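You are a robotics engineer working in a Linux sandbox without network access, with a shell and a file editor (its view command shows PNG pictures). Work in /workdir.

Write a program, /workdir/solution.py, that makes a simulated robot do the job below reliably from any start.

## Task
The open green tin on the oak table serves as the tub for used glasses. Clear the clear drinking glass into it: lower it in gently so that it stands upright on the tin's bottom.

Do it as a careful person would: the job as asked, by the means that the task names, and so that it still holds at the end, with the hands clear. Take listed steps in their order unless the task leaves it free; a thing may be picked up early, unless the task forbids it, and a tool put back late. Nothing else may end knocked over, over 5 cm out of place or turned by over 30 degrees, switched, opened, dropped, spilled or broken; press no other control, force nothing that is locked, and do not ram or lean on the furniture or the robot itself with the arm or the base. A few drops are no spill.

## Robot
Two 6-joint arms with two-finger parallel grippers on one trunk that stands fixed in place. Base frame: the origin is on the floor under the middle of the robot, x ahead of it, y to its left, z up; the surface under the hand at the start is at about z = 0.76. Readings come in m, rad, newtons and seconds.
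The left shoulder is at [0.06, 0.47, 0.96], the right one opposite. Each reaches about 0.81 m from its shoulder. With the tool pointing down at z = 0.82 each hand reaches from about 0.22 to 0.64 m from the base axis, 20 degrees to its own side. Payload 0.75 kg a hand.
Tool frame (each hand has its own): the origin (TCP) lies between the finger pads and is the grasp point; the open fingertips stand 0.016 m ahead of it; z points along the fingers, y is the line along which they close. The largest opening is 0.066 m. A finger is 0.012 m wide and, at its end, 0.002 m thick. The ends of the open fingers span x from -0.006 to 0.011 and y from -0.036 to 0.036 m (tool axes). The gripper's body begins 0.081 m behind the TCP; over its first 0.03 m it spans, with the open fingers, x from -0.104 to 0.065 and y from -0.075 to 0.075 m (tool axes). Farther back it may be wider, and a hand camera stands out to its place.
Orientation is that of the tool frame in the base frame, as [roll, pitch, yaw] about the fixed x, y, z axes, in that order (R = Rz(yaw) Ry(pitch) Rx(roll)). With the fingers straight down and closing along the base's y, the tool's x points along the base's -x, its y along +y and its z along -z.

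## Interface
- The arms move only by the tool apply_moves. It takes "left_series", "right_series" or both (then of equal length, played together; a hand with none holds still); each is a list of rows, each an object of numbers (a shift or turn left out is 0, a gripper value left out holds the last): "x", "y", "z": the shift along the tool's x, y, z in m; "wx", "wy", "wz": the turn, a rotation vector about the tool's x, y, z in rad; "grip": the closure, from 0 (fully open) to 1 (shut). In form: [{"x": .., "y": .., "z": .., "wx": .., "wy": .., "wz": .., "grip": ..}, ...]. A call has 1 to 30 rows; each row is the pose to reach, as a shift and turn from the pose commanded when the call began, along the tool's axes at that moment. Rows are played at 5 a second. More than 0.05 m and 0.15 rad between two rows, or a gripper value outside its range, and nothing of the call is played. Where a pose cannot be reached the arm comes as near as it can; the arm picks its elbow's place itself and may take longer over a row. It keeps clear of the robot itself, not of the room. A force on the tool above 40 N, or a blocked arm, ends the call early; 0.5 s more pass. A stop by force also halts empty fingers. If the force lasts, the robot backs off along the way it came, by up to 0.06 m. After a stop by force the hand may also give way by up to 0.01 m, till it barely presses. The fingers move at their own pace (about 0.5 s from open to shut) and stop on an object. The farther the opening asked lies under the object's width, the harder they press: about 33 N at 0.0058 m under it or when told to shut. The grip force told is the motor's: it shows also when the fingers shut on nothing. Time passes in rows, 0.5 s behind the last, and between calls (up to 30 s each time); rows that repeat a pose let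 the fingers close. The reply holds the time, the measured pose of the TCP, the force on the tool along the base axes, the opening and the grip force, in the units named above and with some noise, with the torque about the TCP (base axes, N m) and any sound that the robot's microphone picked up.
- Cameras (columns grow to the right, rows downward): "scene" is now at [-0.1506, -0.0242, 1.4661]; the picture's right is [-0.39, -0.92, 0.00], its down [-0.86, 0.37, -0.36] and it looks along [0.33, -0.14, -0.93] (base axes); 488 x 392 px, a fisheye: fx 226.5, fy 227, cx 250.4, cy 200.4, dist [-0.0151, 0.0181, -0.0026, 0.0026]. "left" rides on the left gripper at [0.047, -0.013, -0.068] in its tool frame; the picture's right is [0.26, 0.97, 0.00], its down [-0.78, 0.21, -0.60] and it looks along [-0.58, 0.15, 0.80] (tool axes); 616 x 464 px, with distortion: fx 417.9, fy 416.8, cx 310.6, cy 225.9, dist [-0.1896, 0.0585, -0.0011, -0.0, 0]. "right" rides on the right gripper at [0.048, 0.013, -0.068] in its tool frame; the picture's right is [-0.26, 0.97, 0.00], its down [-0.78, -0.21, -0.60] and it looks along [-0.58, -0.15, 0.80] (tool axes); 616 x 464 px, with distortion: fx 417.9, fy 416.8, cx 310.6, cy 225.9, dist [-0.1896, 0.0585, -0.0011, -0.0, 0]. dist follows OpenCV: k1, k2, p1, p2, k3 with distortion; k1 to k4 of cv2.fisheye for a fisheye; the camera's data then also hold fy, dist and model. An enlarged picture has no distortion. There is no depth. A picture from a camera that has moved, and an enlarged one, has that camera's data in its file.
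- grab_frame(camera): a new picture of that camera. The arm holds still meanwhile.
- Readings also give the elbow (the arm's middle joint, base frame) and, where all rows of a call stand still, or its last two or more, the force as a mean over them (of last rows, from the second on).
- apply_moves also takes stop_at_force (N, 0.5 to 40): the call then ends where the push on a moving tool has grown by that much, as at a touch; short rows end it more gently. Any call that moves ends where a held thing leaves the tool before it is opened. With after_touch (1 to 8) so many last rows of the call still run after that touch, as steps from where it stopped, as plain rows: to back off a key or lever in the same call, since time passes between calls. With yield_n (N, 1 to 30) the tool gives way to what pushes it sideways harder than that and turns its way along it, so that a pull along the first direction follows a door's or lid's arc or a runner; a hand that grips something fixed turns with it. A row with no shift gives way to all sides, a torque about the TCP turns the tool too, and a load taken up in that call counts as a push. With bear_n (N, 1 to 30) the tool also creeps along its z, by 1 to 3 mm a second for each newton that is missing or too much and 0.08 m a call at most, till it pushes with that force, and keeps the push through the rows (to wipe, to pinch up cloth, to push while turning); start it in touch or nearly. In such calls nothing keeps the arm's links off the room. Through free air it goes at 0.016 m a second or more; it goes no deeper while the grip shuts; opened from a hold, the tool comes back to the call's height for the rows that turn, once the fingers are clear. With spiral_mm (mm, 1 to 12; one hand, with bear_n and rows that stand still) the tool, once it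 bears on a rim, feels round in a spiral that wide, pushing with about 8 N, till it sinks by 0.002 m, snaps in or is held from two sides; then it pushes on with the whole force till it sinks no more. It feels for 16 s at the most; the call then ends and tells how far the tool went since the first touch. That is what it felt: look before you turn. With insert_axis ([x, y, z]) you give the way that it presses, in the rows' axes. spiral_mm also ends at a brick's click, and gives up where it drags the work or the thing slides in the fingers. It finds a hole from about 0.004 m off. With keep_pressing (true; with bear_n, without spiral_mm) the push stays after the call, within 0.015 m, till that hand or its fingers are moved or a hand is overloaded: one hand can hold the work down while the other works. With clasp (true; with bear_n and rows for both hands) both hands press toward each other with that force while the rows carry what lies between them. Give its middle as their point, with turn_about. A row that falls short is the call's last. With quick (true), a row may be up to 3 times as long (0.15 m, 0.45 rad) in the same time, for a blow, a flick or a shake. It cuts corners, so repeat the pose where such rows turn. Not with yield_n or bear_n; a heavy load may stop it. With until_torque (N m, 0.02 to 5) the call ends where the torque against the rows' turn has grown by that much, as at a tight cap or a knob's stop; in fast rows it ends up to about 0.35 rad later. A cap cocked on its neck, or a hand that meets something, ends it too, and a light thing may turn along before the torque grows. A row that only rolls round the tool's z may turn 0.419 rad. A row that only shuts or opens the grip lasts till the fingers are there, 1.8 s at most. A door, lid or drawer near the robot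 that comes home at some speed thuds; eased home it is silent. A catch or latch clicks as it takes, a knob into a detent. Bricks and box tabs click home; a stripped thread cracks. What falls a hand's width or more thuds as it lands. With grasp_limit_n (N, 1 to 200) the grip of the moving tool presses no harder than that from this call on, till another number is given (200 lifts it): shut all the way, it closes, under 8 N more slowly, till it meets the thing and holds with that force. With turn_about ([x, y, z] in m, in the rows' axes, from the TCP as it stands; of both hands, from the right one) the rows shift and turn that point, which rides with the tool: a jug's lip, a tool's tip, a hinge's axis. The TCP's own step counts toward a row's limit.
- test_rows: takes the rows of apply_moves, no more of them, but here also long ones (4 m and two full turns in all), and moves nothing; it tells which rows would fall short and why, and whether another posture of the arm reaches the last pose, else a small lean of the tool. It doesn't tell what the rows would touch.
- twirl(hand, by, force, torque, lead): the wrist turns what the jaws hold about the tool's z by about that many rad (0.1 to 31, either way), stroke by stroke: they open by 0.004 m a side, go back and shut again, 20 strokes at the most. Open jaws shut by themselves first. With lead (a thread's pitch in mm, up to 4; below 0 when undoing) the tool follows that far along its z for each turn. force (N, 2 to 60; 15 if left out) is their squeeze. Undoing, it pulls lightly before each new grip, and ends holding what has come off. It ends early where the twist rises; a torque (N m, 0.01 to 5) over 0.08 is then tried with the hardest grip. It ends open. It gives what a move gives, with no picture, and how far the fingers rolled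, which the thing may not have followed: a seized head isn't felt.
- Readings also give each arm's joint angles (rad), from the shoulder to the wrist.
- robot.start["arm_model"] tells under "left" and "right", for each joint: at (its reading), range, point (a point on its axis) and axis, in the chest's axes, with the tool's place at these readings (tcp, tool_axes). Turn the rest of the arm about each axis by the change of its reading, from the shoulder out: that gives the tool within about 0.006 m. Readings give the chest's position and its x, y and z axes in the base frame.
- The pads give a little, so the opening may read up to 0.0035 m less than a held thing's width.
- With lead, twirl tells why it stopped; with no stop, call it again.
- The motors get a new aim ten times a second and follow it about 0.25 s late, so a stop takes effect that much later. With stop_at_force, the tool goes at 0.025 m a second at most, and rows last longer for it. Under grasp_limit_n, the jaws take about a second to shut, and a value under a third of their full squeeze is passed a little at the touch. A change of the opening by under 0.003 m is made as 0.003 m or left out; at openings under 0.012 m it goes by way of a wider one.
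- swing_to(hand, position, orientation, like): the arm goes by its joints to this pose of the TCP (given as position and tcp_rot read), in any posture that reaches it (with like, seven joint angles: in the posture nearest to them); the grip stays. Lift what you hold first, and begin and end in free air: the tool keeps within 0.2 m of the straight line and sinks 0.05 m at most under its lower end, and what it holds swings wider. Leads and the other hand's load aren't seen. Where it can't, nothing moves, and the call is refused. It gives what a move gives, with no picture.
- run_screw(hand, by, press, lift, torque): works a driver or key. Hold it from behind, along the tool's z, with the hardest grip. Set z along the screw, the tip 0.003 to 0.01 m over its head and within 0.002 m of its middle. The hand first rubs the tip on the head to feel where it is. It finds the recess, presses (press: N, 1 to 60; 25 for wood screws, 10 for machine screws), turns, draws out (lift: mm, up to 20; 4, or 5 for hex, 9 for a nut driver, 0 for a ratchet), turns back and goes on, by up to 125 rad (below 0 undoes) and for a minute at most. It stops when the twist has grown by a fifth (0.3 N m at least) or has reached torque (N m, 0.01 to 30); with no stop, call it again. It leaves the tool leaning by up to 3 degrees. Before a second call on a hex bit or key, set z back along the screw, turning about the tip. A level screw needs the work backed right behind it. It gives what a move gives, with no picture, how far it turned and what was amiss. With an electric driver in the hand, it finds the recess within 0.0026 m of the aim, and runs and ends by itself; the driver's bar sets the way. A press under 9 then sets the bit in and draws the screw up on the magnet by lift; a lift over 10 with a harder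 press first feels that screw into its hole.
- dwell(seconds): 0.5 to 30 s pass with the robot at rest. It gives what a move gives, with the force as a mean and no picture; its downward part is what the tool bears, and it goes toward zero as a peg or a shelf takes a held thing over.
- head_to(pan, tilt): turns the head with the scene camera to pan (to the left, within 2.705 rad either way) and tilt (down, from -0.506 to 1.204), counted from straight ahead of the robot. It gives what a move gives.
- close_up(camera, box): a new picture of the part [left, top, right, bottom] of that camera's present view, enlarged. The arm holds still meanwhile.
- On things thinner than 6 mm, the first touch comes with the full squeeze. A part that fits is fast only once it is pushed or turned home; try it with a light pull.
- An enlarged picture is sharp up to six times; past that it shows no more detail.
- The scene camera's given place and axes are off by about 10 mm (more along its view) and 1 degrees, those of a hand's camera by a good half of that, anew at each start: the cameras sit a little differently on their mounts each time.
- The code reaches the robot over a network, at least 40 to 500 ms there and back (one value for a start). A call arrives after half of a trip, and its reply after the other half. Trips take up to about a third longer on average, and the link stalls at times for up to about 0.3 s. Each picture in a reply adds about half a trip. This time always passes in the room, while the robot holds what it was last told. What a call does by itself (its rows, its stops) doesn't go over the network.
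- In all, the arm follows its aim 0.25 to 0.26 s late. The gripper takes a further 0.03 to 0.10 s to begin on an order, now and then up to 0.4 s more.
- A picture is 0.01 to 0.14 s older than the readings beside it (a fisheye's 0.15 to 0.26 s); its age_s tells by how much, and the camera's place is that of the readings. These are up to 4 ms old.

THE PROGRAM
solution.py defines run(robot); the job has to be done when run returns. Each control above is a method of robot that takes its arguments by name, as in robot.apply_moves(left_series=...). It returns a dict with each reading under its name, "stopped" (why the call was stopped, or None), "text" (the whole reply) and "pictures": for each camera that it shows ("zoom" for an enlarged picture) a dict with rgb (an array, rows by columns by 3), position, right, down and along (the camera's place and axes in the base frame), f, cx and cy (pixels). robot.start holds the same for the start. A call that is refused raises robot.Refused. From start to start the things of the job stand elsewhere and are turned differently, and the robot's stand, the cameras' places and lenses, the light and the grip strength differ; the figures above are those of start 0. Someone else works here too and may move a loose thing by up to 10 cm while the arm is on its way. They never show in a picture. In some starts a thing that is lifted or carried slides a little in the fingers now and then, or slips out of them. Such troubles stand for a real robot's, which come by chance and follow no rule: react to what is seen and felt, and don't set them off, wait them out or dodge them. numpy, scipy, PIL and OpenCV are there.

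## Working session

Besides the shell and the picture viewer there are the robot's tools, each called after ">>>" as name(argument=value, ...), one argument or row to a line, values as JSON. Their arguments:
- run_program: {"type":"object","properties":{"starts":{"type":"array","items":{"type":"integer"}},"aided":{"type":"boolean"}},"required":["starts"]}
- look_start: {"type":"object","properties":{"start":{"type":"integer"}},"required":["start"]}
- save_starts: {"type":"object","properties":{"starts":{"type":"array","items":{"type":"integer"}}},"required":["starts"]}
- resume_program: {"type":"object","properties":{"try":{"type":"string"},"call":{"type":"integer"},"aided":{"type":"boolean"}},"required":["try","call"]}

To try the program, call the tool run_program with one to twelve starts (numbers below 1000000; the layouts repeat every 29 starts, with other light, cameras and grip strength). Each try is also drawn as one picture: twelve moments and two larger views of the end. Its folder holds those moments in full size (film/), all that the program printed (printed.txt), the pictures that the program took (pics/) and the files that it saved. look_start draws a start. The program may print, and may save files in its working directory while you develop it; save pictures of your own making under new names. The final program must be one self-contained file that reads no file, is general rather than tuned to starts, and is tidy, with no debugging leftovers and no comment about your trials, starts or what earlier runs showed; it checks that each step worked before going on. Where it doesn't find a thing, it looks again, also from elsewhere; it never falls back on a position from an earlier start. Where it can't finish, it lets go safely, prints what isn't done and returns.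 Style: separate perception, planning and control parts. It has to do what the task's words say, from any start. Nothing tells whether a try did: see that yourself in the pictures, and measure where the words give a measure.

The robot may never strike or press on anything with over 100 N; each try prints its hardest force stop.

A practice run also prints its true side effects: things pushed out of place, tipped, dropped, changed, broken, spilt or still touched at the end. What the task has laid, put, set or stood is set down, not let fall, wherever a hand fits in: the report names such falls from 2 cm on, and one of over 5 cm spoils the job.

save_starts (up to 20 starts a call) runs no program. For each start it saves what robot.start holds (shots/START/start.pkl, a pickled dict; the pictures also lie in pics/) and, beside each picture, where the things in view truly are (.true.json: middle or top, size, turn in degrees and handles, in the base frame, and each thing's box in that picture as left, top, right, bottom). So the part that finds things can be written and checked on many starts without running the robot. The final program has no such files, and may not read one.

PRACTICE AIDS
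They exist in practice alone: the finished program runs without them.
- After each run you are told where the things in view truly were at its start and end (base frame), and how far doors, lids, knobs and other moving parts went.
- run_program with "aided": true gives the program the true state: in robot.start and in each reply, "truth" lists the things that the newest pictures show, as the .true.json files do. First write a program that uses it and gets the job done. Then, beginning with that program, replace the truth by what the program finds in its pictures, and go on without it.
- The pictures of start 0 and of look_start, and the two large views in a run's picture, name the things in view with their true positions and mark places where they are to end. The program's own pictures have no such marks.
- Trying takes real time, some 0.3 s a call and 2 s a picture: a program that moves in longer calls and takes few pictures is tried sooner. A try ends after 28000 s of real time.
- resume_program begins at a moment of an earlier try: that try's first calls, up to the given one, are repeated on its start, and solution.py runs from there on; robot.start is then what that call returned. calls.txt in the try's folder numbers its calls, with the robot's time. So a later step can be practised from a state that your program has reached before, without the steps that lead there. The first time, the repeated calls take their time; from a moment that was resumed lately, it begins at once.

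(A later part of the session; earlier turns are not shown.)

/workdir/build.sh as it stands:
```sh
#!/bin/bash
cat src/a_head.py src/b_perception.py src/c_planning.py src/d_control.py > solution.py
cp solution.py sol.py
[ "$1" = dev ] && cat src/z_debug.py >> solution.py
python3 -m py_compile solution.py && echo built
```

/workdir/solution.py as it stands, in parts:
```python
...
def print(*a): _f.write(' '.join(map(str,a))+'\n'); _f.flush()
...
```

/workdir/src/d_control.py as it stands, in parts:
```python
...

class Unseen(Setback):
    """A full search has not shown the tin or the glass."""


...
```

>>> run_program(
  starts=[18,47,21,22,23,25,27,28],
  aided=true,
)

```text
start 18: the program ran to its end; ended at 332 s after 257 calls; force stops 0; side effects: none; picture: runs/032_start18/film.png
truly, at the start (base frame, m): tumbler middle [0.423, -0.165, 0.806], turned 103.0 degrees; games tin middle [0.371, 0.129, 0.802], turned 138.0 degrees; remote power key middle [0.579, 0.172, 0.784], slid to -0.0 (shut 0.0, open 0.002); remote channel key middle [0.613, 0.19, 0.784], slid to -0.0 (shut 0.0, open 0.002); remote louder key middle [0.613, 0.17, 0.784], slid to -0.0 (shut 0.0, open 0.002); lid middle [0.37, 0.45, 0.777], turned 90.0 degrees; sponge middle [0.6, 0.3, 0.776]; remote mute key middle [0.637, 0.19, 0.784], slid to -0.0 (shut 0.0, open 0.002); remote quieter key middle [0.637, 0.17, 0.784], slid to -0.0 (shut 0.0, open 0.002); television remote middle [0.648, 0.18, 0.772], turned 180.0 degrees; coaster middle [0.62, 0.42, 0.763], turned -90.0 degrees
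truly, at the end (base frame, m): tumbler middle [0.383, 0.131, 0.81], turned -117.0 degrees; games tin middle [0.371, 0.129, 0.802], turned 138.0 degrees; lid middle [0.37, 0.45, 0.777], turned 90.0 degrees; surface cleaner spray middle [0.62, 0.57, 0.895], turned -90.0 degrees
truly, parts that move: remote power key slides from 0 (shut) to 2 (open) mm: -0 at the start, -0 to -0 on the way, -0 at the end; remote channel key slides from 0 (shut) to 2 (open) mm: -0 at the start, -0 to -0 on the way, -0 at the end; remote louder key slides from 0 (shut) to 2 (open) mm: -0 at the start, -0 to -0 on the way, -0 at the end; remote mute key slides from 0 (shut) to 2 (open) mm: -0 at the start, -0 to -0 on the way, -0 at the end; remote quieter key slides from 0 (shut) to 2 (open) mm: -0 at the start, -0 to -0 on the way, -0 at the end; spray trigger turns from 0 (shut) to 20 (open) degrees: -0 at the start, -0 to -0 on the way, -0 at the end; left table drawer slides from 0 (shut) to 330 (open) mm: 0 at the start, 0 to 0 on the way, 0 at the end

start 47: the program ran to its end; ended at 231 s after 259 calls; force stops 0; side effects: none; picture: runs/032_start47/film.png
truly, at the start (base frame, m): tumbler middle [0.423, -0.165, 0.806], turned 103.0 degrees; games tin middle [0.371, 0.129, 0.802], turned 138.0 degrees; remote power key middle [0.579, 0.172, 0.784], slid to -0.0 (shut 0.0, open 0.002)
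truly, at the end (base frame, m): tumbler middle [0.375, 0.13, 0.81], turned 120.0 degrees; games tin middle [0.371, 0.129, 0.802], turned 138.0 degrees; lid middle [0.37, 0.45, 0.777], turned 90.0 degrees; surface cleaner spray middle [0.62, 0.57, 0.895], turned -90.0 degrees
truly, parts that move: remote power key slides from 0 (shut) to 2 (open) mm: -0 at the start, -0 to -0 on the way, -0 at the end; spray trigger turns from 0 (shut) to 20 (open) degrees: -0 at the start, -0 to -0 on the way, -0 at the end; remote louder key slides from 0 (shut) to 2 (open) mm: -0 at the start, -0 to -0 on the way, -0 at the end; left table drawer slides from 0 (shut) to 330 (open) mm: 0 at the start, 0 to 0 on the way, 0 at the end; remote quieter key slides from 0 (shut) to 2 (open) mm: -0 at the start, -0 to -0 on the way, -0 at the end; remote channel key slides from 0 (shut) to 2 (open) mm: -0 at the start, -0 to -0 on the way, -0 at the end; remote mute key slides from 0 (shut) to 2 (open) mm: -0 at the start, -0 to -0 on the way, -0 at the end; right table drawer slides from 0 (shut) to 330 (open) mm: 0 at the start, 0 to 0 on the way, 0 at the end

start 21: the program ran to its end; ended at 213 s after 215 calls; force stops 0; side effects: none; picture: runs/032_start21/film.png
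truly, at the start (base frame, m): tumbler middle [0.422, -0.108, 0.806], turned -170.0 degrees; games tin middle [0.374, 0.066, 0.802], turned -12.0 degrees; remote power key middle [0.591, 0.272, 0.784], slid to -0.0 (shut 0.0, open 0.002); remote louder key middle [0.625, 0.27, 0.784], slid to -0.0 (shut 0.0, open 0.002); remote channel key middle [0.625, 0.29, 0.784], slid to -0.0 (shut 0.0, open 0.002); remote quieter key middle [0.649, 0.27, 0.784], slid to -0.0 (shut 0.0, open 0.002); remote mute key middle [0.649, 0.29, 0.784], slid to -0.0 (shut 0.0, open 0.002); television remote middle [0.66, 0.28, 0.772], turned 180.0 degrees
truly, at the end (base frame, m): tumbler middle [0.365, 0.077, 0.81], turned 158.0 degrees; games tin middle [0.374, 0.066, 0.802], turned -12.0 degrees; lid middle [0.37, 0.55, 0.777], turned 90.0 degrees
truly, parts that move: remote power key slides from 0 (shut) to 2 (open) mm: -0 at the start, -0 to -0 on the way, -0 at the end; remote louder key slides from 0 (shut) to 2 (open) mm: -0 at the start, -0 to -0 on the way, -0 at the end; remote channel key slides from 0 (shut) to 2 (open) mm: -0 at the start, -0 to -0 on the way, -0 at the end; remote quieter key slides from 0 (shut) to 2 (open) mm: -0 at the start, -0 to -0 on the way, -0 at the end; remote mute key slides from 0 (shut) to 2 (open) mm: -0 at the start, -0 to -0 on the way, -0 at the end; spray trigger turns from 0 (shut) to 20 (open) degrees: -0 at the start, -0 to -0 on the way, -0 at the end; right table drawer slides from 0 (shut) to 330 (open) mm: 0 at the start, 0 to 0 on the way, 0 at the end

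start 22: the program ran to its end; ended at 342 s after 287 calls; force stops 0; side effects: none; picture: runs/032_start22/film.png
truly, at the start (base frame, m): tumbler middle [0.42, -0.075, 0.806], turned -172.0 degrees; games tin middle [0.361, 0.146, 0.802], turned -101.0 degrees; remote power key middle [0.6, 0.274, 0.784], slid to -0.0 (shut 0.0, open 0.002)
truly, at the end (base frame, m): tumbler middle [0.354, 0.135, 0.81], turned 171.0 degrees; games tin middle [0.361, 0.146, 0.802], turned -101.0 degrees; lid middle [0.42, 0.6, 0.777], turned 90.0 degrees
truly, parts that move: remote power key slides from 0 (shut) to 2 (open) mm: -0 at the start, -0 to -0 on the way, -0 at the end; remote louder key slides from 0 (shut) to 2 (open) mm: -0 at the start, -0 to -0 on the way, -0 at the end; remote channel key slides from 0 (shut) to 2 (open) mm: -0 at the start, -0 to -0 on the way, -0 at the end; right table drawer slides from 0 (shut) to 330 (open) mm: 0 at the start, 0 to 0 on the way, 0 at the end; remote quieter key slides from 0 (shut) to 2 (open) mm: -0 at the start, -0 to -0 on the way, -0 at the end; remote mute key slides from 0 (shut) to 2 (open) mm: -0 at the start, -0 to -0 on the way, -0 at the end; left table drawer slides from 0 (shut) to 330 (open) mm: 0 at the start, 0 to 0 on the way, 0 at the end

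start 23: the program ran to its end; ended at 215 s after 210 calls; force stops 0; side effects: none; picture: runs/032_start23/film.png
truly, at the start (base frame, m): tumbler middle [0.308, -0.175, 0.806], turned 49.0 degrees; games tin middle [0.361, 0.072, 0.802], turned 82.0 degrees; remote power key middle [0.504, 0.222, 0.784], slid to -0.0 (shut 0.0, open 0.002); remote louder key middle [0.538, 0.22, 0.784], slid to -0.0 (shut 0.0, open 0.002); remote channel key middle [0.538, 0.24, 0.784], slid to -0.0 (shut 0.0, open 0.002); remote quieter key middle [0.562, 0.22, 0.784], slid to -0.0 (shut 0.0, open 0.002); remote mute key middle [0.562, 0.24, 0.784], slid to -0.0 (shut 0.0, open 0.002); television remote middle [0.573, 0.23, 0.772], turned 180.0 degrees; sponge middle [0.6, 0.35, 0.776]
truly, at the end (base frame, m): tumbler middle [0.361, 0.076, 0.81], turned 50.0 degrees; games tin middle [0.361, 0.072, 0.802], turned 82.0 degrees; lid middle [0.37, 0.5, 0.777], turned 90.0 degrees; teaspoon middle [0.544, -0.49, 0.767], turned 170.0 degrees; mug middle [0.554, -0.61, 0.807], turned -120.0 degrees; surface cleaner spray middle [0.62, 0.62, 0.895], turned -90.0 degrees
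truly, parts that move: remote power key slides from 0 (shut) to 2 (open) mm: -0 at the start, -0 to -0 on the way, -0 at the end; remote louder key slides from 0 (shut) to 2 (open) mm: -0 at the start, -0 to -0 on the way, -0 at the end; remote channel key slides from 0 (shut) to 2 (open) mm: -0 at the start, -0 to -0 on the way, -0 at the end; remote quieter key slides from 0 (shut) to 2 (open) mm: -0 at the start, -0 to -0 on the way, -0 at the end; remote mute key slides from 0 (shut) to 2 (open) mm: -0 at the start, -0 to -0 on the way, -0 at the end; spray trigger turns from 0 (shut) to 20 (open) degrees: -0 at the start, -0 to -0 on the way, -0 at the end

start 25: the program ran to its end; ended at 219 s after 216 calls; force stops 0; side effects: none; picture: runs/032_start25/film.png
truly, at the start (base frame, m): tumbler middle [0.293, -0.212, 0.806], turned 144.0 degrees; games tin middle [0.399, 0.012, 0.802], turned -143.0 degrees; remote quieter key middle [0.53, 0.27, 0.784], slid to -0.0 (shut 0.0, open 0.002); television remote middle [0.541, 0.28, 0.772], turned 180.0 degrees
truly, at the end (base frame, m): tumbler middle [0.403, 0.016, 0.81], turned 111.0 degrees; games tin middle [0.399, 0.012, 0.802], turned -143.0 degrees; lid middle [0.37, 0.55, 0.777], turned 90.0 degrees; mug middle [0.522, -0.56, 0.807], turned -120.0 degrees; teaspoon middle [0.512, -0.44, 0.767], turned 170.0 degrees; remote power key middle [0.472, 0.272, 0.784], slid to -0.0 (shut 0.0, open 0.002); remote channel key middle [0.506, 0.29, 0.784], slid to -0.0 (shut 0.0, open 0.002); remote louder key middle [0.506, 0.27, 0.784], slid to -0.0 (shut 0.0, open 0.002); remote mute key middle [0.53, 0.29, 0.784], slid to -0.0 (shut 0.0, open 0.002); remote quieter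 key middle [0.53, 0.27, 0.784], slid to -0.0 (shut 0.0, open 0.002); mug middle [0.522, -0.72, 0.807], turned -70.0 degrees
truly, parts that move: remote quieter key slides from 0 (shut) to 2 (open) mm: -0 at the start, -0 to -0 on the way, -0 at the end; spray trigger turns from 0 (shut) to 20 (open) degrees: -0 at the start, -0 to -0 on the way, -0 at the end; remote power key slides from 0 (shut) to 2 (open) mm: -0 at the start, -0 to -0 on the way, -0 at the end; remote channel key slides from 0 (shut) to 2 (open) mm: -0 at the start, -0 to -0 on the way, -0 at the end; remote louder key slides from 0 (shut) to 2 (open) mm: -0 at the start, -0 to -0 on the way, -0 at the end; remote mute key slides from 0 (shut) to 2 (open) mm: -0 at the start, -0 to -0 on the way, -0 at the end

start 27: the program ran to its end; ended at 438 s after 437 calls; force stops 0; side effects: none; picture: runs/032_start27/film.png
truly, at the start (base frame, m): tumbler middle [0.344, -0.122, 0.806], turned 151.0 degrees; games tin middle [0.401, 0.115, 0.802], turned 100.0 degrees; teaspoon middle [0.499, -0.34, 0.767], turned 170.0 degrees
truly, at the end (base frame, m): tumbler middle [0.396, 0.111, 0.81], turned 165.0 degrees; games tin middle [0.401, 0.115, 0.802], turned 100.0 degrees; remote power key middle [0.459, 0.372, 0.784], slid to -0.0 (shut 0.0, open 0.002); mug middle [0.509, -0.459, 0.807], turned -120.0 degrees; lid middle [0.37, 0.65, 0.777], turned 90.0 degrees; remote channel key middle [0.493, 0.39, 0.784], slid to -0.0 (shut 0.0, open 0.002); remote louder key middle [0.493, 0.37, 0.784], slid to -0.0 (shut 0.0, open 0.002); mug middle [0.508, -0.62, 0.807], turned -70.0 degrees; remote mute key middle [0.517, 0.39, 0.784], slid to -0.0 (shut 0.0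, open 0.002); teaspoon middle [0.499, -0.34, 0.767], turned 170.0 degrees; remote quieter key middle [0.517, 0.37, 0.784], slid to -0.0 (shut 0.0, open 0.002); television remote middle [0.528, 0.38, 0.772], turned -180.0 degrees
truly, parts that move: remote louder key slides from 0 (shut) to 2 (open) mm: -0 at the start, -0 to -0 on the way, -0 at the end; remote mute key slides from 0 (shut) to 2 (open) mm: -0 at the start, -0 to -0 on the way, -0 at the end; remote quieter key slides from 0 (shut) to 2 (open) mm: -0 at the start, -0 to -0 on the way, -0 at the end; remote power key slides from 0 (shut) to 2 (open) mm: -0 at the start, -0 to -0 on the way, -0 at the end; remote channel key slides from 0 (shut) to 2 (open) mm: -0 at the start, -0 to -0 on the way, -0 at the end; left table drawer slides from 0 (shut) to 330 (open) mm: 0 at the start, 0 to 0 on the way, 0 at the end; right table drawer slides from 0 (shut) to 330 (open) mm: 0 at the start, 0 to 0 on the way, 0 at the end; spray trigger turns from 0 (shut) to 20 (open) degrees: -0 at the start, -0 to -0 on the way, -0 at the end

start 28: the program ran to its end; ended at 206 s after 216 calls; force stops 0; side effects: none; picture: runs/032_start28/film.png
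truly, at the start (base frame, m): tumbler middle [0.327, -0.083, 0.806], turned -131.0 degrees; games tin middle [0.328, 0.12, 0.802], turned -9.0 degrees; remote power key middle [0.489, 0.272, 0.784], slid to -0.0 (shut 0.0, open 0.002); remote louder key middle [0.523, 0.27, 0.784], slid to -0.0 (shut 0.0, open 0.002); remote channel key middle [0.523, 0.29, 0.784], slid to -0.0 (shut 0.0, open 0.002); remote quieter key middle [0.547, 0.27, 0.784], slid to -0.0 (shut 0.0, open 0.002); remote mute key middle [0.547, 0.29, 0.784], slid to -0.0 (shut 0.0, open 0.002); television remote middle [0.558, 0.28, 0.772], turned 180.0 degrees; sponge middle [0.6, 0.4, 0.776]; lid middle [0.37, 0.55, 0.777], turned 90.0 degrees
truly, at the end (base frame, m): tumbler middle [0.323, 0.118, 0.81], turned -122.0 degrees; games tin middle [0.328, 0.12, 0.802], turned -9.0 degrees; lid middle [0.37, 0.55, 0.777], turned 90.0 degrees; teaspoon middle [0.529, -0.44, 0.767], turned 170.0 degrees; mug middle [0.539, -0.56, 0.807], turned -120.0 degrees; remote power key middle [0.489, 0.272, 0.784], slid to -0.0 (shut 0.0, open 0.002); remote channel key middle [0.523, 0.29, 0.784], slid to -0.0 (shut 0.0, open 0.002); remote louder key middle [0.523, 0.27, 0.784], slid to -0.0 (shut 0.0, open 0.002)
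truly, parts that move: remote power key slides from 0 (shut) to 2 (open) mm: -0 at the start, -0 to -0 on the way, -0 at the end; remote louder key slides from 0 (shut) to 2 (open) mm: -0 at the start, -0 to -0 on the way, -0 at the end; remote channel key slides from 0 (shut) to 2 (open) mm: -0 at the start, -0 to -0 on the way, -0 at the end; remote quieter key slides from 0 (shut) to 2 (open) mm: -0 at the start, -0 to -0 on the way, -0 at the end; remote mute key slides from 0 (shut) to 2 (open) mm: -0 at the start, -0 to -0 on the way, -0 at the end; spray trigger turns from 0 (shut) to 20 (open) degrees: -0 at the start, -0 to -0 on the way, -0 at the end; right table drawer slides from 0 (shut) to 330 (open) mm: 0 at the start, 0 to 0 on the way, 0 at the end
```

```bash
cd /workdir && for s in 18 47 21 22 23 25 27 28; do echo "== $s"; grep harness runs/032_start$s/out.txt; sed -n '/KNOCKED/,$p' runs/032_start$s/out.txt | grep -E "KNOCKED|lying|Setback|pushed|Done|Not done|fmax|STOPPED|touch left" | cut -c1-120 | head -14; done; cp -r src src_v5
```

```text
== 18
KNOCKED [ 0.519 -0.127  0.798] 87 134.0
  lying (array([ 514, -115,  798]), 41, np.float64(0.58)) truth [0.519, -0.127, 0.798] 134.0
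 touch left -0.0212 t181.4 gap 0.0281 F 4.8 tcp [611 -55 821] str 0.557 | glass [ 518 -126  797] tilt 87 foot 0.741 into
pushed t 193.2
 touch left 0.0038 t250.2 gap 0.0025 F 11.5 tcp [355 -87 818] str 0.470 | glass [329 -81 807] tilt 2 foot 0.759 intool [
 touch left 0.0048 t316.9 gap 0.0025 F 7.4 tcp [403 154 829] str 0.418 | glass [378 131 815] tilt 9 foot 0.761 intool [ 
Done: the glass stands upright in the tin.
fmax 30 END [0.383, 0.131, 0.81] 0 [0.371, 0.129, 0.802]
== 47
KNOCKED [ 0.514 -0.125  0.798] 87 116.0
  lying (array([ 510, -111,  798]), 29, np.float64(0.67)) truth [0.514, -0.125, 0.798] 116.0
 touch left -0.0241 t118.6 gap 0.0281 F 3.6 tcp [616 -69 818] str 0.555 | glass [ 514 -125  797] tilt 87 foot 0.752 into
pushed t 126.7
 touch left 0.0024 t168.6 gap 0.0032 F 13.2 tcp [349 -86 816] str 0.466 | glass [322 -80 808] tilt 3 foot 0.759 intool [
 touch left 0.0012 t220.4 gap 0.0046 F 6.9 tcp [403 152 824] str 0.426 | glass [375 131 812] tilt 4 foot 0.763 intool [ 
Done: the glass stands upright in the tin.
fmax 30 END [0.375, 0.13, 0.81] 0 [0.371, 0.129, 0.802]
== 21
KNOCKED [ 0.315 -0.093  0.798] 87 -116.0
  lying (array([307, -87, 798]), 171, np.float64(0.68)) truth [0.315, -0.093, 0.798] -116.0
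 touch left -0.0232 t140.3 gap 0.0281 F 5.9 tcp [220 -74 817] str 0.425 | glass [315 -93 798] tilt 87 foot 0.748 intool 
pushed t 147.2
 touch left 0.0003 t200.0 gap 0.0038 F 8.7 tcp [390  48 830] str 0.545 | glass [370  79 815] tilt 9 foot 0.761 intool [ 
Done: the glass stands upright in the tin.
fmax 34 END [0.365, 0.077, 0.81] 0 [0.374, 0.066, 0.802]
== 22
KNOCKED [ 0.493 -0.063  0.798] 87 169.0
  lying (array([487, -75, 798]), 77, np.float64(0.5)) truth [0.493, -0.063, 0.798] 169.0
 touch left -0.0205 t185.3 gap 0.028 F 5.5 tcp [519  38 821] str 0.565 | glass [493 -63 798] tilt 87 foot 0.753 intool [
pushed t 195.0
 touch left -0.0034 t257.5 gap 0.0038 F 7.9 tcp [392 -84 814] str 0.505 | glass [363 -63 808] tilt 3 foot 0.759 intool [
 touch left -0.0030 t330.2 gap 0.0046 F 8.9 tcp [381 154 822] str 0.409 | glass [356 136 813] tilt 6 foot 0.762 intool [
Done: the glass stands upright in the tin.
fmax 33 END [0.354, 0.135, 0.81] 0 [0.361, 0.146, 0.802]
== 23
KNOCKED [ 0.385 -0.246  0.798] 87 51.0
  lying (array([ 384, -245,  798]), 321, np.float64(0.64)) truth [0.385, -0.246, 0.798] 51.0
 touch left -0.0202 t141.5 gap 0.0279 F 4.6 tcp [ 466 -306  818] str 0.465 | glass [ 385 -246  798] tilt 87 foot 0.749 i
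pushed t 148.5
 touch left -0.0003 t200.8 gap 0.0053 F 8.5 tcp [382  49 830] str 0.543 | glass [362  76 812] tilt 3 foot 0.763 intool [
Done: the glass stands upright in the tin.
fmax 30 END [0.361, 0.076, 0.81] 0 [0.361, 0.072, 0.802]
== 25
KNOCKED [ 0.288 -0.26   0.798] 87 -176.0
  lying (array([ 283, -258,  798]), 273, np.float64(0.59)) truth [0.288, -0.26, 0.798] -176.0
 touch left -0.0213 t152.7 gap 0.0281 F 7.7 tcp [ 293 -352  819] str 0.249 | glass [ 288 -260  798] tilt 87 foot 0.756 i
pushed t 158.4
 touch left 0.0134 t205.9 gap 0.0039 F 9.3 tcp [412 -17 838] str 0.536 | glass [402  16 811] tilt 2 foot 0.763 intool [ 
Done: the glass stands upright in the tin.
fmax 26 END [0.403, 0.016, 0.81] 0 [0.399, 0.012, 0.802]
== 27
KNOCKED [ 0.309 -0.014  0.797] 87 -160.0
  lying (array([314, -18, 798]), 116, np.float64(0.49)) truth [0.309, -0.014, 0.797] -160.0
 touch left -0.0209 t146.0 gap 0.0281 F 5.5 tcp [274  74 820] str 0.339 | glass [309 -14 797] tilt 87 foot 0.741 intool 
pushed t 153.1
  lying (array([325, -32, 798]), 117, np.float64(0.53)) truth [0.318, -0.028, 0.798] -159.0
 touch left 0.0013 t252.3 gap 0.0281 F 8.1 tcp [280  59 844] str 0.329 | glass [318 -28 798] tilt 87 foot 0.741 intool [
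Setback: the fingers came down on something.
  lying (array([325, -32, 798]), 117, np.float64(0.53)) truth [0.318, -0.028, 0.798] -159.0
 touch left -0.0210 t362.0 gap 0.0281 F 6.4 tcp [280  60 821] str 0.328 | glass [318 -28 798] tilt 87 foot 0.741 intool 
pushed t 369.3
 touch left 0.0011 t424.6 gap 0.0061 F 7.7 tcp [424 133 829] str 0.416 | glass [397 111 812] tilt 3 foot 0.763 intool [ 
Done: the glass stands upright in the tin.
fmax 32 END [0.396, 0.111, 0.81] 0 [0.401, 0.115, 0.802]
== 28
KNOCKED [ 0.412 -0.137  0.798] 87 -112.0
  lying (array([ 407, -140,  798]), 336, np.float64(0.73)) truth [0.412, -0.137, 0.798] -112.0
 touch left -0.0216 t132.9 gap 0.028 F 4.1 tcp [ 503 -188  817] str 0.557 | glass [ 412 -137  798] tilt 87 foot 0.749 in
pushed t 141.3
 touch left -0.0004 t193.8 gap 0.0056 F 8.3 tcp [355 134 830] str 0.384 | glass [324 118 812] tilt 3 foot 0.764 intool [
Done: the glass stands upright in the tin.
fmax 31 END [0.323, 0.118, 0.81] 0 [0.328, 0.12, 0.802]
```

```bash
cd /workdir && python3 - <<'E'
p='src/d_control.py'; s=open(p).read()
s=s.replace('''class Unseen(Setback):
    """A full search has not shown the tin or the glass."""''','''class Impasse(Setback):
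    """A full search has shown no way to go on; two in a row end the job."""''').replace('Unseen','Impasse')
open(p,'w').write(s)
E
./build.sh && wc -l solution.py && awk 'length>120' solution.py; python3 -m pyflakes solution.py 2>&1 | head; python3 - <<'E'
import ast,re
s=open('/workdir/solution.py').read(); t=ast.parse(s)
names=set()
for n in ast.walk(t):
    if isinstance(n,(ast.FunctionDef,ast.ClassDef)): names.add(n.name)
for n in t.body:
    if isinstance(n,ast.Assign):
        for x in ast.walk(n.targets[0]):
            if isinstance(x,ast.Name): names.add(x.id)
print('used once:',[n for n in names if len(re.findall(r'\b'+n+r'\b',s))<2])
print(re.findall(r'(?i).*\b(?:truth|debug|trial run|start \d|open\(|pickle).*',s))
E
```

```text
built
1249 solution.py
python3.13: No module named pyflakes
used once: []
[]
```

>>> run_program(
  starts=[319,320,321,322,323,324,325,326,327,328,329,330],
)

```text
start 319: the program ran to its end; ended at 98 s after 76 calls; force stops 0; side effects: none; picture: runs/033_start319/film.png
truly, at the start (base frame, m): tumbler middle [0.324, -0.087, 0.806], turned 30.0 degrees; games tin middle [0.419, 0.112, 0.802], turned -92.0 degrees; remote power key middle [0.506, 0.272, 0.784], slid to -0.0 (shut 0.0, open 0.002); remote louder key middle [0.54, 0.27, 0.784], slid to -0.0 (shut 0.0, open 0.002); remote channel key middle [0.54, 0.29, 0.784], slid to -0.0 (shut 0.0, open 0.002); remote quieter key middle [0.564, 0.27, 0.784], slid to -0.0 (shut 0.0, open 0.002); remote mute key middle [0.564, 0.29, 0.784], slid to -0.0 (shut 0.0, open 0.002); television remote middle [0.575, 0.28, 0.772], turned 180.0 degrees
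truly, at the end (base frame, m): tumbler middle [0.405, 0.121, 0.81], turned 46.0 degrees; games tin middle [0.419, 0.112, 0.802], turned -92.0 degrees; lid middle [0.42, 0.55, 0.777], turned 90.0 degrees; teaspoon middle [0.546, -0.44, 0.767], turned 170.0 degrees; mug middle [0.556, -0.56, 0.807], turned -120.0 degrees; remote power key middle [0.506, 0.272, 0.784], slid to -0.0 (shut 0.0, open 0.002); remote channel key middle [0.54, 0.29, 0.784], slid to -0.0 (shut 0.0, open 0.002)
truly, parts that move: remote power key slides from 0 (shut) to 2 (open) mm: -0 at the start, -0 to -0 on the way, -0 at the end; remote louder key slides from 0 (shut) to 2 (open) mm: -0 at the start, -0 to -0 on the way, -0 at the end; remote channel key slides from 0 (shut) to 2 (open) mm: -0 at the start, -0 to -0 on the way, -0 at the end; remote quieter key slides from 0 (shut) to 2 (open) mm: -0 at the start, -0 to -0 on the way, -0 at the end; remote mute key slides from 0 (shut) to 2 (open) mm: -0 at the start, -0 to -0 on the way, -0 at the end; left table drawer slides from 0 (shut) to 330 (open) mm: 0 at the start, 0 to 0 on the way, 0 at the end; right table drawer slides from 0 (shut) to 330 (open) mm: 0 at the start, 0 to 0 on the way, 0 at the end
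Setback: the glass is no longer where it was seen.
Done: the glass stands upright in the tin.

start 320: the program ran to its end; ended at 112 s after 66 calls; force stops 0; side effects: none; picture: runs/033_start320/film.png
truly, at the start (base frame, m): tumbler middle [0.369, -0.14, 0.806], turned 65.0 degrees; games tin middle [0.365, 0.073, 0.802], turned 56.0 degrees; remote power key middle [0.467, 0.272, 0.784], slid to -0.0 (shut 0.0, open 0.002); remote louder key middle [0.501, 0.27, 0.784], slid to -0.0 (shut 0.0, open 0.002); remote channel key middle [0.501, 0.29, 0.784], slid to -0.0 (shut 0.0, open 0.002); remote quieter key middle [0.525, 0.27, 0.784], slid to -0.0 (shut 0.0, open 0.002); remote mute key middle [0.525, 0.29, 0.784], slid to -0.0 (shut 0.0, open 0.002); television remote middle [0.536, 0.28, 0.772], turned 180.0 degrees
truly, at the end (base frame, m): tumbler middle [0.373, 0.082, 0.81], turned 133.0 degrees; games tin middle [0.365, 0.073, 0.802], turned 56.0 degrees; lid middle [0.37, 0.55, 0.777], turned 90.0 degrees; mug middle [0.517, -0.56, 0.807], turned -120.0 degrees; teaspoon middle [0.507, -0.44, 0.767], turned 170.0 degrees; remote power key middle [0.467, 0.272, 0.784], slid to -0.0 (shut 0.0, open 0.002); remote channel key middle [0.501, 0.29, 0.784], slid to -0.0 (shut 0.0, open 0.002); remote louder key middle [0.501, 0.27, 0.784], slid to -0.0 (shut 0.0, open 0.002); remote mute key middle [0.525, 0.29, 0.784], slid to -0.0 (shut 0.0, open 0.002); mug middle [0.517, -0.72, 0.807], turned -70.0 degrees; remote quieter key middle [0.525, 0.27, 0.784], slid to -0.0 (shut 0.0, open 0.002)
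truly, parts that move: remote power key slides from 0 (shut) to 2 (open) mm: -0 at the start, -0 to -0 on the way, -0 at the end; remote louder key slides from 0 (shut) to 2 (open) mm: -0 at the start, -0 to -0 on the way, -0 at the end; remote channel key slides from 0 (shut) to 2 (open) mm: -0 at the start, -0 to -0 on the way, -0 at the end; remote quieter key slides from 0 (shut) to 2 (open) mm: -0 at the start, -0 to -0 on the way, -0 at the end; remote mute key slides from 0 (shut) to 2 (open) mm: -0 at the start, -0 to -0 on the way, -0 at the end; spray trigger turns from 0 (shut) to 20 (open) degrees: -0 at the start, -0 to -0 on the way, -0 at the end
Setback: the glass slipped out of the fingers.
Done: the glass stands upright in the tin.

start 321: the program ran to its end; ended at 155 s after 105 calls; force stops 0; side effects: none; picture: runs/033_start321/film.png
truly, at the start (base frame, m): tumbler middle [0.705, -0.156, 0.806], turned 67.0 degrees; games tin middle [0.683, 0.189, 0.802], turned 144.0 degrees
truly, at the end (base frame, m): tumbler middle [0.658, 0.195, 0.81], turned 81.0 degrees; games tin middle [0.683, 0.189, 0.802], turned 144.0 degrees
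truly, parts that move: right table drawer slides from 0 (shut) to 330 (open) mm: 0 at the start, 0 to 0 on the way, 0 at the end; remote power key slides from 0 (shut) to 2 (open) mm: -0 at the start, -0 to -0 on the way, -0 at the end; remote louder key slides from 0 (shut) to 2 (open) mm: -0 at the start, -0 to -0 on the way, -0 at the end; remote channel key slides from 0 (shut) to 2 (open) mm: -0 at the start, -0 to -0 on the way, -0 at the end; remote quieter key slides from 0 (shut) to 2 (open) mm: -0 at the start, -0 to -0 on the way, -0 at the end; remote mute key slides from 0 (shut) to 2 (open) mm: -0 at the start, -0 to -0 on the way, -0 at the end; left table drawer slides from 0 (shut) to 330 (open) mm: 0 at the start, 0 to 0 on the way, 0 at the end
Setback: the glass is no longer where it was seen.
Done: the glass stands upright in the tin.

start 322: the program ran to its end; ended at 85 s after 60 calls; force stops 0; side effects: none; picture: runs/033_start322/film.png
truly, at the start (base frame, m): tumbler middle [0.343, -0.101, 0.806], turned 2.0 degrees; games tin middle [0.408, 0.141, 0.802], turned 161.0 degrees; teaspoon middle [0.64, -0.262, 0.767], turned 170.0 degrees; right table drawer middle [0.46, -0.25, 0.65], slid to 0.0 (shut 0.0, open 0.33)
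truly, at the end (base frame, m): tumbler middle [0.414, 0.141, 0.81], turned 19.0 degrees; games tin middle [0.408, 0.141, 0.802], turned 161.0 degrees; lid middle [0.42, 0.7, 0.777], turned 90.0 degrees
truly, parts that move: right table drawer slides from 0 (shut) to 330 (open) mm: 0 at the start, 0 to 0 on the way, 0 at the end; remote power key slides from 0 (shut) to 2 (open) mm: -0 at the start, -0 to -0 on the way, -0 at the end; remote louder key slides from 0 (shut) to 2 (open) mm: -0 at the start, -0 to -0 on the way, -0 at the end; remote quieter key slides from 0 (shut) to 2 (open) mm: -0 at the start, -0 to -0 on the way, -0 at the end; remote mute key slides from 0 (shut) to 2 (open) mm: -0 at the start, -0 to -0 on the way, -0 at the end; left table drawer slides from 0 (shut) to 330 (open) mm: 0 at the start, 0 to 0 on the way, 0 at the end; remote channel key slides from 0 (shut) to 2 (open) mm: -0 at the start, -0 to -0 on the way, -0 at the end
Done: the glass stands upright in the tin.

start 323: the program ran to its end; ended at 117 s after 97 calls; force stops 0; side effects: none; picture: runs/033_start323/film.png
truly, at the start (base frame, m): tumbler middle [0.503, -0.138, 0.806], turned 89.0 degrees; games tin middle [0.44, 0.14, 0.802], turned 88.0 degrees; remote power key middle [0.59, 0.372, 0.784], slid to -0.0 (shut 0.0, open 0.002); remote louder key middle [0.624, 0.37, 0.784], slid to -0.0 (shut 0.0, open 0.002); remote channel key middle [0.624, 0.39, 0.784], slid to -0.0 (shut 0.0, open 0.002); remote quieter key middle [0.648, 0.37, 0.784], slid to -0.0 (shut 0.0, open 0.002); remote mute key middle [0.648, 0.39, 0.784], slid to -0.0 (shut 0.0, open 0.002); television remote middle [0.659, 0.38, 0.772], turned -180.0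 degrees; teaspoon middle [0.63, -0.34, 0.767], turned 170.0 degrees
truly, at the end (base frame, m): tumbler middle [0.438, 0.147, 0.81], turned 67.0 degrees; games tin middle [0.44, 0.14, 0.802], turned 88.0 degrees; lid middle [0.37, 0.65, 0.777], turned 90.0 degrees
truly, parts that move: remote power key slides from 0 (shut) to 2 (open) mm: -0 at the start, -0 to -0 on the way, -0 at the end; remote louder key slides from 0 (shut) to 2 (open) mm: -0 at the start, -0 to -0 on the way, -0 at the end; remote channel key slides from 0 (shut) to 2 (open) mm: -0 at the start, -0 to -0 on the way, -0 at the end; remote quieter key slides from 0 (shut) to 2 (open) mm: -0 at the start, -0 to -0 on the way, -0 at the end; remote mute key slides from 0 (shut) to 2 (open) mm: -0 at the start, -0 to -0 on the way, -0 at the end; right table drawer slides from 0 (shut) to 330 (open) mm: 0 at the start, 0 to 0 on the way, 0 at the end
Done: the glass stands upright in the tin.

start 324: the program ran to its end; ended at 133 s after 104 calls; force stops 0; side effects: none; picture: runs/033_start324/film.png
truly, at the start (base frame, m): tumbler middle [0.441, -0.165, 0.806], turned 11.0 degrees; games tin middle [0.459, 0.137, 0.802], turned -163.0 degrees
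truly, at the end (base frame, m): tumbler middle [0.455, 0.123, 0.81], turned 50.0 degrees; games tin middle [0.459, 0.137, 0.802], turned -163.0 degrees; lid middle [0.42, 0.5, 0.777], turned 90.0 degrees
truly, parts that move: left table drawer slides from 0 (shut) to 330 (open) mm: 0 at the start, 0 to 0 on the way, 0 at the end; remote power key slides from 0 (shut) to 2 (open) mm: -0 at the start, -0 to -0 on the way, -0 at the end; right table drawer slides from 0 (shut) to 330 (open) mm: 0 at the start, 0 to 0 on the way, 0 at the end; remote louder key slides from 0 (shut) to 2 (open) mm: -0 at the start, -0 to -0 on the way, -0 at the end; remote quieter key slides from 0 (shut) to 2 (open) mm: -0 at the start, -0 to -0 on the way, -0 at the end; remote channel key slides from 0 (shut) to 2 (open) mm: -0 at the start, -0 to -0 on the way, -0 at the end; remote mute key slides from 0 (shut) to 2 (open) mm: -0 at the start, -0 to -0 on the way, -0 at the end
Setback: the glass is no longer where it was seen.
Done: the glass stands upright in the tin.

start 325: the program ran to its end; ended at 81 s after 58 calls; force stops 0; side effects: none; picture: runs/033_start325/film.png
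truly, at the start (base frame, m): tumbler middle [0.53, -0.152, 0.806], turned -177.0 degrees; games tin middle [0.355, 0.044, 0.802], turned -132.0 degrees; remote power key middle [0.599, 0.272, 0.784], slid to -0.0 (shut 0.0, open 0.002); remote louder key middle [0.633, 0.27, 0.784], slid to -0.0 (shut 0.0, open 0.002); remote channel key middle [0.633, 0.29, 0.784], slid to -0.0 (shut 0.0, open 0.002); remote quieter key middle [0.657, 0.27, 0.784], slid to -0.0 (shut 0.0, open 0.002); remote mute key middle [0.657, 0.29, 0.784], slid to -0.0 (shut 0.0, open 0.002)
truly, at the end (base frame, m): tumbler middle [0.356, 0.048, 0.81], turned 169.0 degrees; games tin middle [0.355, 0.044, 0.802], turned -132.0 degrees; lid middle [0.37, 0.55, 0.777], turned 90.0 degrees
truly, parts that move: remote power key slides from 0 (shut) to 2 (open) mm: -0 at the start, -0 to -0 on the way, -0 at the end; remote louder key slides from 0 (shut) to 2 (open) mm: -0 at the start, -0 to -0 on the way, -0 at the end; remote channel key slides from 0 (shut) to 2 (open) mm: -0 at the start, -0 to -0 on the way, -0 at the end; remote quieter key slides from 0 (shut) to 2 (open) mm: -0 at the start, -0 to -0 on the way, -0 at the end; remote mute key slides from 0 (shut) to 2 (open) mm: -0 at the start, -0 to -0 on the way, -0 at the end; spray trigger turns from 0 (shut) to 20 (open) degrees: -0 at the start, -0 to -0 on the way, -0 at the end
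Done: the glass stands upright in the tin.

start 326: the program ran to its end; ended at 79 s after 61 calls; force stops 0; side effects: none; picture: runs/033_start326/film.png
truly, at the start (base frame, m): tumbler middle [0.412, -0.205, 0.806], turned 41.0 degrees; games tin middle [0.379, 0.091, 0.802], turned -117.0 degrees; lid middle [0.37, 0.35, 0.777], turned 90.0 degrees; remote power key middle [0.55, 0.12, 0.784], slid to -0.0 (shut 0.0, open 0.002); remote channel key middle [0.584, 0.138, 0.784], slid to -0.0 (shut 0.0, open 0.002); remote louder key middle [0.584, 0.118, 0.784], slid to -0.0 (shut 0.0, open 0.002); remote mute key middle [0.608, 0.138, 0.784], slid to -0.0 (shut 0.0, open 0.002); remote quieter key middle [0.608, 0.118, 0.784], slid to -0.0 (shut 0.0, open 0.002); sponge middle [0.6, 0.2, 0.776]; television remote middle [0.619, 0.128, 0.772], turned 180.0 degrees; coaster middle [0.62, 0.32, 0.763], turned -90.0 degrees
truly, at the end (base frame, m): tumbler middle [0.374, 0.083, 0.81], turned 22.0 degrees; games tin middle [0.379, 0.091, 0.802], turned -117.0 degrees; lid middle [0.37, 0.35, 0.777], turned 90.0 degrees; surface cleaner spray middle [0.62, 0.47, 0.895], turned -90.0 degrees
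truly, parts that move: remote power key slides from 0 (shut) to 2 (open) mm: -0 at the start, -0 to -0 on the way, -0 at the end; remote channel key slides from 0 (shut) to 2 (open) mm: -0 at the start, -0 to -0 on the way, -0 at the end; remote louder key slides from 0 (shut) to 2 (open) mm: -0 at the start, -0 to -0 on the way, -0 at the end; remote mute key slides from 0 (shut) to 2 (open) mm: -0 at the start, -0 to -0 on the way, -0 at the end; remote quieter key slides from 0 (shut) to 2 (open) mm: -0 at the start, -0 to -0 on the way, -0 at the end; spray trigger turns from 0 (shut) to 20 (open) degrees: -0 at the start, -0 to -0 on the way, -0 at the end; left table drawer slides from 0 (shut) to 330 (open) mm: 0 at the start, 0 to 0 on the way, 0 at the end; right table drawer slides from 0 (shut) to 330 (open) mm: 0 at the start, 0 to 0 on the way, 0 at the end
Done: the glass stands upright in the tin.

start 327: the program ran to its end; ended at 92 s after 71 calls; force stops 0; side effects: none; picture: runs/033_start327/film.png
truly, at the start (base frame, m): tumbler middle [0.49, -0.137, 0.806], turned -10.0 degrees; games tin middle [0.416, 0.081, 0.802], turned -29.0 degrees
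truly, at the end (base frame, m): tumbler middle [0.41, 0.067, 0.81], turned -6.0 degrees; games tin middle [0.416, 0.081, 0.802], turned -29.0 degrees; lid middle [0.42, 0.7, 0.777], turned 90.0 degrees
truly, parts that move: right table drawer slides from 0 (shut) to 330 (open) mm: 0 at the start, 0 to 0 on the way, 0 at the end; remote power key slides from 0 (shut) to 2 (open) mm: -0 at the start, -0 to -0 on the way, -0 at the end; remote louder key slides from 0 (shut) to 2 (open) mm: -0 at the start, -0 to -0 on the way, -0 at the end; remote quieter key slides from 0 (shut) to 2 (open) mm: -0 at the start, -0 to -0 on the way, -0 at the end; remote channel key slides from 0 (shut) to 2 (open) mm: -0 at the start, -0 to -0 on the way, -0 at the end; remote mute key slides from 0 (shut) to 2 (open) mm: -0 at the start, -0 to -0 on the way, -0 at the end; left table drawer slides from 0 (shut) to 330 (open) mm: 0 at the start, 0 to 0 on the way, 0 at the end
Setback: the glass is no longer where it was seen.
Done: the glass stands upright in the tin.

start 328: the program ran to its end; ended at 143 s after 101 calls; force stops 0; side effects: none; picture: runs/033_start328/film.png
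truly, at the start (base frame, m): tumbler middle [0.439, -0.094, 0.806], turned 50.0 degrees; games tin middle [0.459, 0.149, 0.802], turned -103.0 degrees; remote power key middle [0.55, 0.42, 0.784], slid to -0.0 (shut 0.0, open 0.002); remote louder key middle [0.584, 0.418, 0.784], slid to -0.0 (shut 0.0, open 0.002); remote channel key middle [0.584, 0.438, 0.784], slid to -0.0 (shut 0.0, open 0.002); remote quieter key middle [0.608, 0.418, 0.784], slid to -0.0 (shut 0.0, open 0.002); remote mute key middle [0.608, 0.438, 0.784], slid to -0.0 (shut 0.0, open 0.002); television remote middle [0.619, 0.428, 0.772], turned -180.0 degrees; sponge middle [0.6, 0.5, 0.776]
truly, at the end (base frame, m): tumbler middle [0.462, 0.147, 0.81], turned 121.0 degrees; games tin middle [0.459, 0.149, 0.802], turned -103.0 degrees; lid middle [0.37, 0.65, 0.777], turned 90.0 degrees; remote power key middle [0.55, 0.42, 0.784], slid to -0.0 (shut 0.0, open 0.002); remote channel key middle [0.584, 0.438, 0.784], slid to -0.0 (shut 0.0, open 0.002); remote louder key middle [0.584, 0.418, 0.784], slid to -0.0 (shut 0.0, open 0.002); mug middle [0.6, -0.572, 0.807], turned -70.0 degrees
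truly, parts that move: remote power key slides from 0 (shut) to 2 (open) mm: -0 at the start, -0 to -0 on the way, -0 at the end; remote louder key slides from 0 (shut) to 2 (open) mm: -0 at the start, -0 to -0 on the way, -0 at the end; remote channel key slides from 0 (shut) to 2 (open) mm: -0 at the start, -0 to -0 on the way, -0 at the end; remote quieter key slides from 0 (shut) to 2 (open) mm: -0 at the start, -0 to -0 on the way, -0 at the end; remote mute key slides from 0 (shut) to 2 (open) mm: -0 at the start, -0 to -0 on the way, -0 at the end; right table drawer slides from 0 (shut) to 330 (open) mm: 0 at the start, 0 to 0 on the way, 0 at the end
Setback: the glass slipped out of the fingers.
Setback: the glass slipped out of the fingers.
Done: the glass stands upright in the tin.

start 329: the program ran to its end; ended at 85 s after 57 calls; force stops 0; side effects: none; picture: runs/033_start329/film.png
truly, at the start (base frame, m): tumbler middle [0.299, -0.15, 0.806], turned 57.0 degrees; games tin middle [0.425, 0.091, 0.802], turned 40.0 degrees; teaspoon middle [0.529, -0.39, 0.767], turned 170.0 degrees; remote power key middle [0.489, 0.322, 0.784], slid to -0.0 (shut 0.0, open 0.002)
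truly, at the end (base frame, m): tumbler middle [0.421, 0.092, 0.81], turned 65.0 degrees; games tin middle [0.425, 0.091, 0.802], turned 40.0 degrees; lid middle [0.37, 0.6, 0.777], turned 90.0 degrees; mug middle [0.539, -0.509, 0.807], turned -120.0 degrees; remote power key middle [0.489, 0.322, 0.784], slid to -0.0 (shut 0.0, open 0.002); teaspoon middle [0.529, -0.39, 0.767], turned 170.0 degrees; remote channel key middle [0.523, 0.34, 0.784], slid to -0.0 (shut 0.0, open 0.002); remote louder key middle [0.523, 0.32, 0.784], slid to -0.0 (shut 0.0, open 0.002); remote mute key middle [0.547, 0.34, 0.784], slid to -0.0 (shut 0.0, open 0.002); mug middle [0.539, -0.67, 0.807], turned -70.0 degrees; remote quieter key middle [0.547, 0.32, 0.784], slid to -0.0 (shut 0.0, open 0.002)
truly, parts that move: remote power key slides from 0 (shut) to 2 (open) mm: -0 at the start, -0 to -0 on the way, -0 at the end; remote channel key slides from 0 (shut) to 2 (open) mm: -0 at the start, -0 to -0 on the way, -0 at the end; remote louder key slides from 0 (shut) to 2 (open) mm: -0 at the start, -0 to -0 on the way, -0 at the end; remote mute key slides from 0 (shut) to 2 (open) mm: -0 at the start, -0 to -0 on the way, -0 at the end; remote quieter key slides from 0 (shut) to 2 (open) mm: -0 at the start, -0 to -0 on the way, -0 at the end; left table drawer slides from 0 (shut) to 330 (open) mm: 0 at the start, 0 to 0 on the way, 0 at the end; right table drawer slides from 0 (shut) to 330 (open) mm: 0 at the start, 0 to 0 on the way, 0 at the end
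Done: the glass stands upright in the tin.

start 330: the program ran to its end; ended at 73 s after 63 calls; force stops 0; side effects: none; picture: runs/033_start330/film.png
truly, at the start (base frame, m): tumbler middle [0.447, -0.094, 0.806], turned -1.0 degrees; games tin middle [0.338, 0.098, 0.802], turned 40.0 degrees; remote power key middle [0.473, 0.372, 0.784], slid to -0.0 (shut 0.0, open 0.002); remote louder key middle [0.507, 0.37, 0.784], slid to -0.0 (shut 0.0, open 0.002); remote channel key middle [0.507, 0.39, 0.784], slid to -0.0 (shut 0.0, open 0.002); remote quieter key middle [0.531, 0.37, 0.784], slid to -0.0 (shut 0.0, open 0.002)
truly, at the end (base frame, m): tumbler middle [0.32, 0.102, 0.81], turned -26.0 degrees; games tin middle [0.338, 0.098, 0.802], turned 40.0 degrees; lid middle [0.37, 0.65, 0.777], turned 90.0 degrees; remote power key middle [0.473, 0.372, 0.784], slid to -0.0 (shut 0.0, open 0.002); mug middle [0.523, -0.459, 0.807], turned -120.0 degrees; remote channel key middle [0.507, 0.39, 0.784], slid to -0.0 (shut 0.0, open 0.002); remote louder key middle [0.507, 0.37, 0.784], slid to -0.0 (shut 0.0, open 0.002); mug middle [0.523, -0.62, 0.807], turned -70.0 degrees; remote mute key middle [0.531, 0.39, 0.784], slid to -0.0 (shut 0.0, open 0.002); teaspoon middle [0.513, -0.34, 0.767], turned 170.0 degrees; remote quieter key middle [0.531, 0.37, 0.784], slid to -0.0 (shut 0.0, open 0.002); television remote middle [0.542, 0.38, 0.772], turned -180.0 degrees
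truly, parts that move: remote power key slides from 0 (shut) to 2 (open) mm: -0 at the start, -0 to -0 on the way, -0 at the end; remote louder key slides from 0 (shut) to 2 (open) mm: -0 at the start, -0 to -0 on the way, -0 at the end; remote channel key slides from 0 (shut) to 2 (open) mm: -0 at the start, -0 to -0 on the way, -0 at the end; remote quieter key slides from 0 (shut) to 2 (open) mm: -0 at the start, -0 to -0 on the way, -0 at the end; remote mute key slides from 0 (shut) to 2 (open) mm: -0 at the start, -0 to -0 on the way, -0 at the end; left table drawer slides from 0 (shut) to 330 (open) mm: 0 at the start, 0 to 0 on the way, 0 at the end
Done: the glass stands upright in the tin.
```

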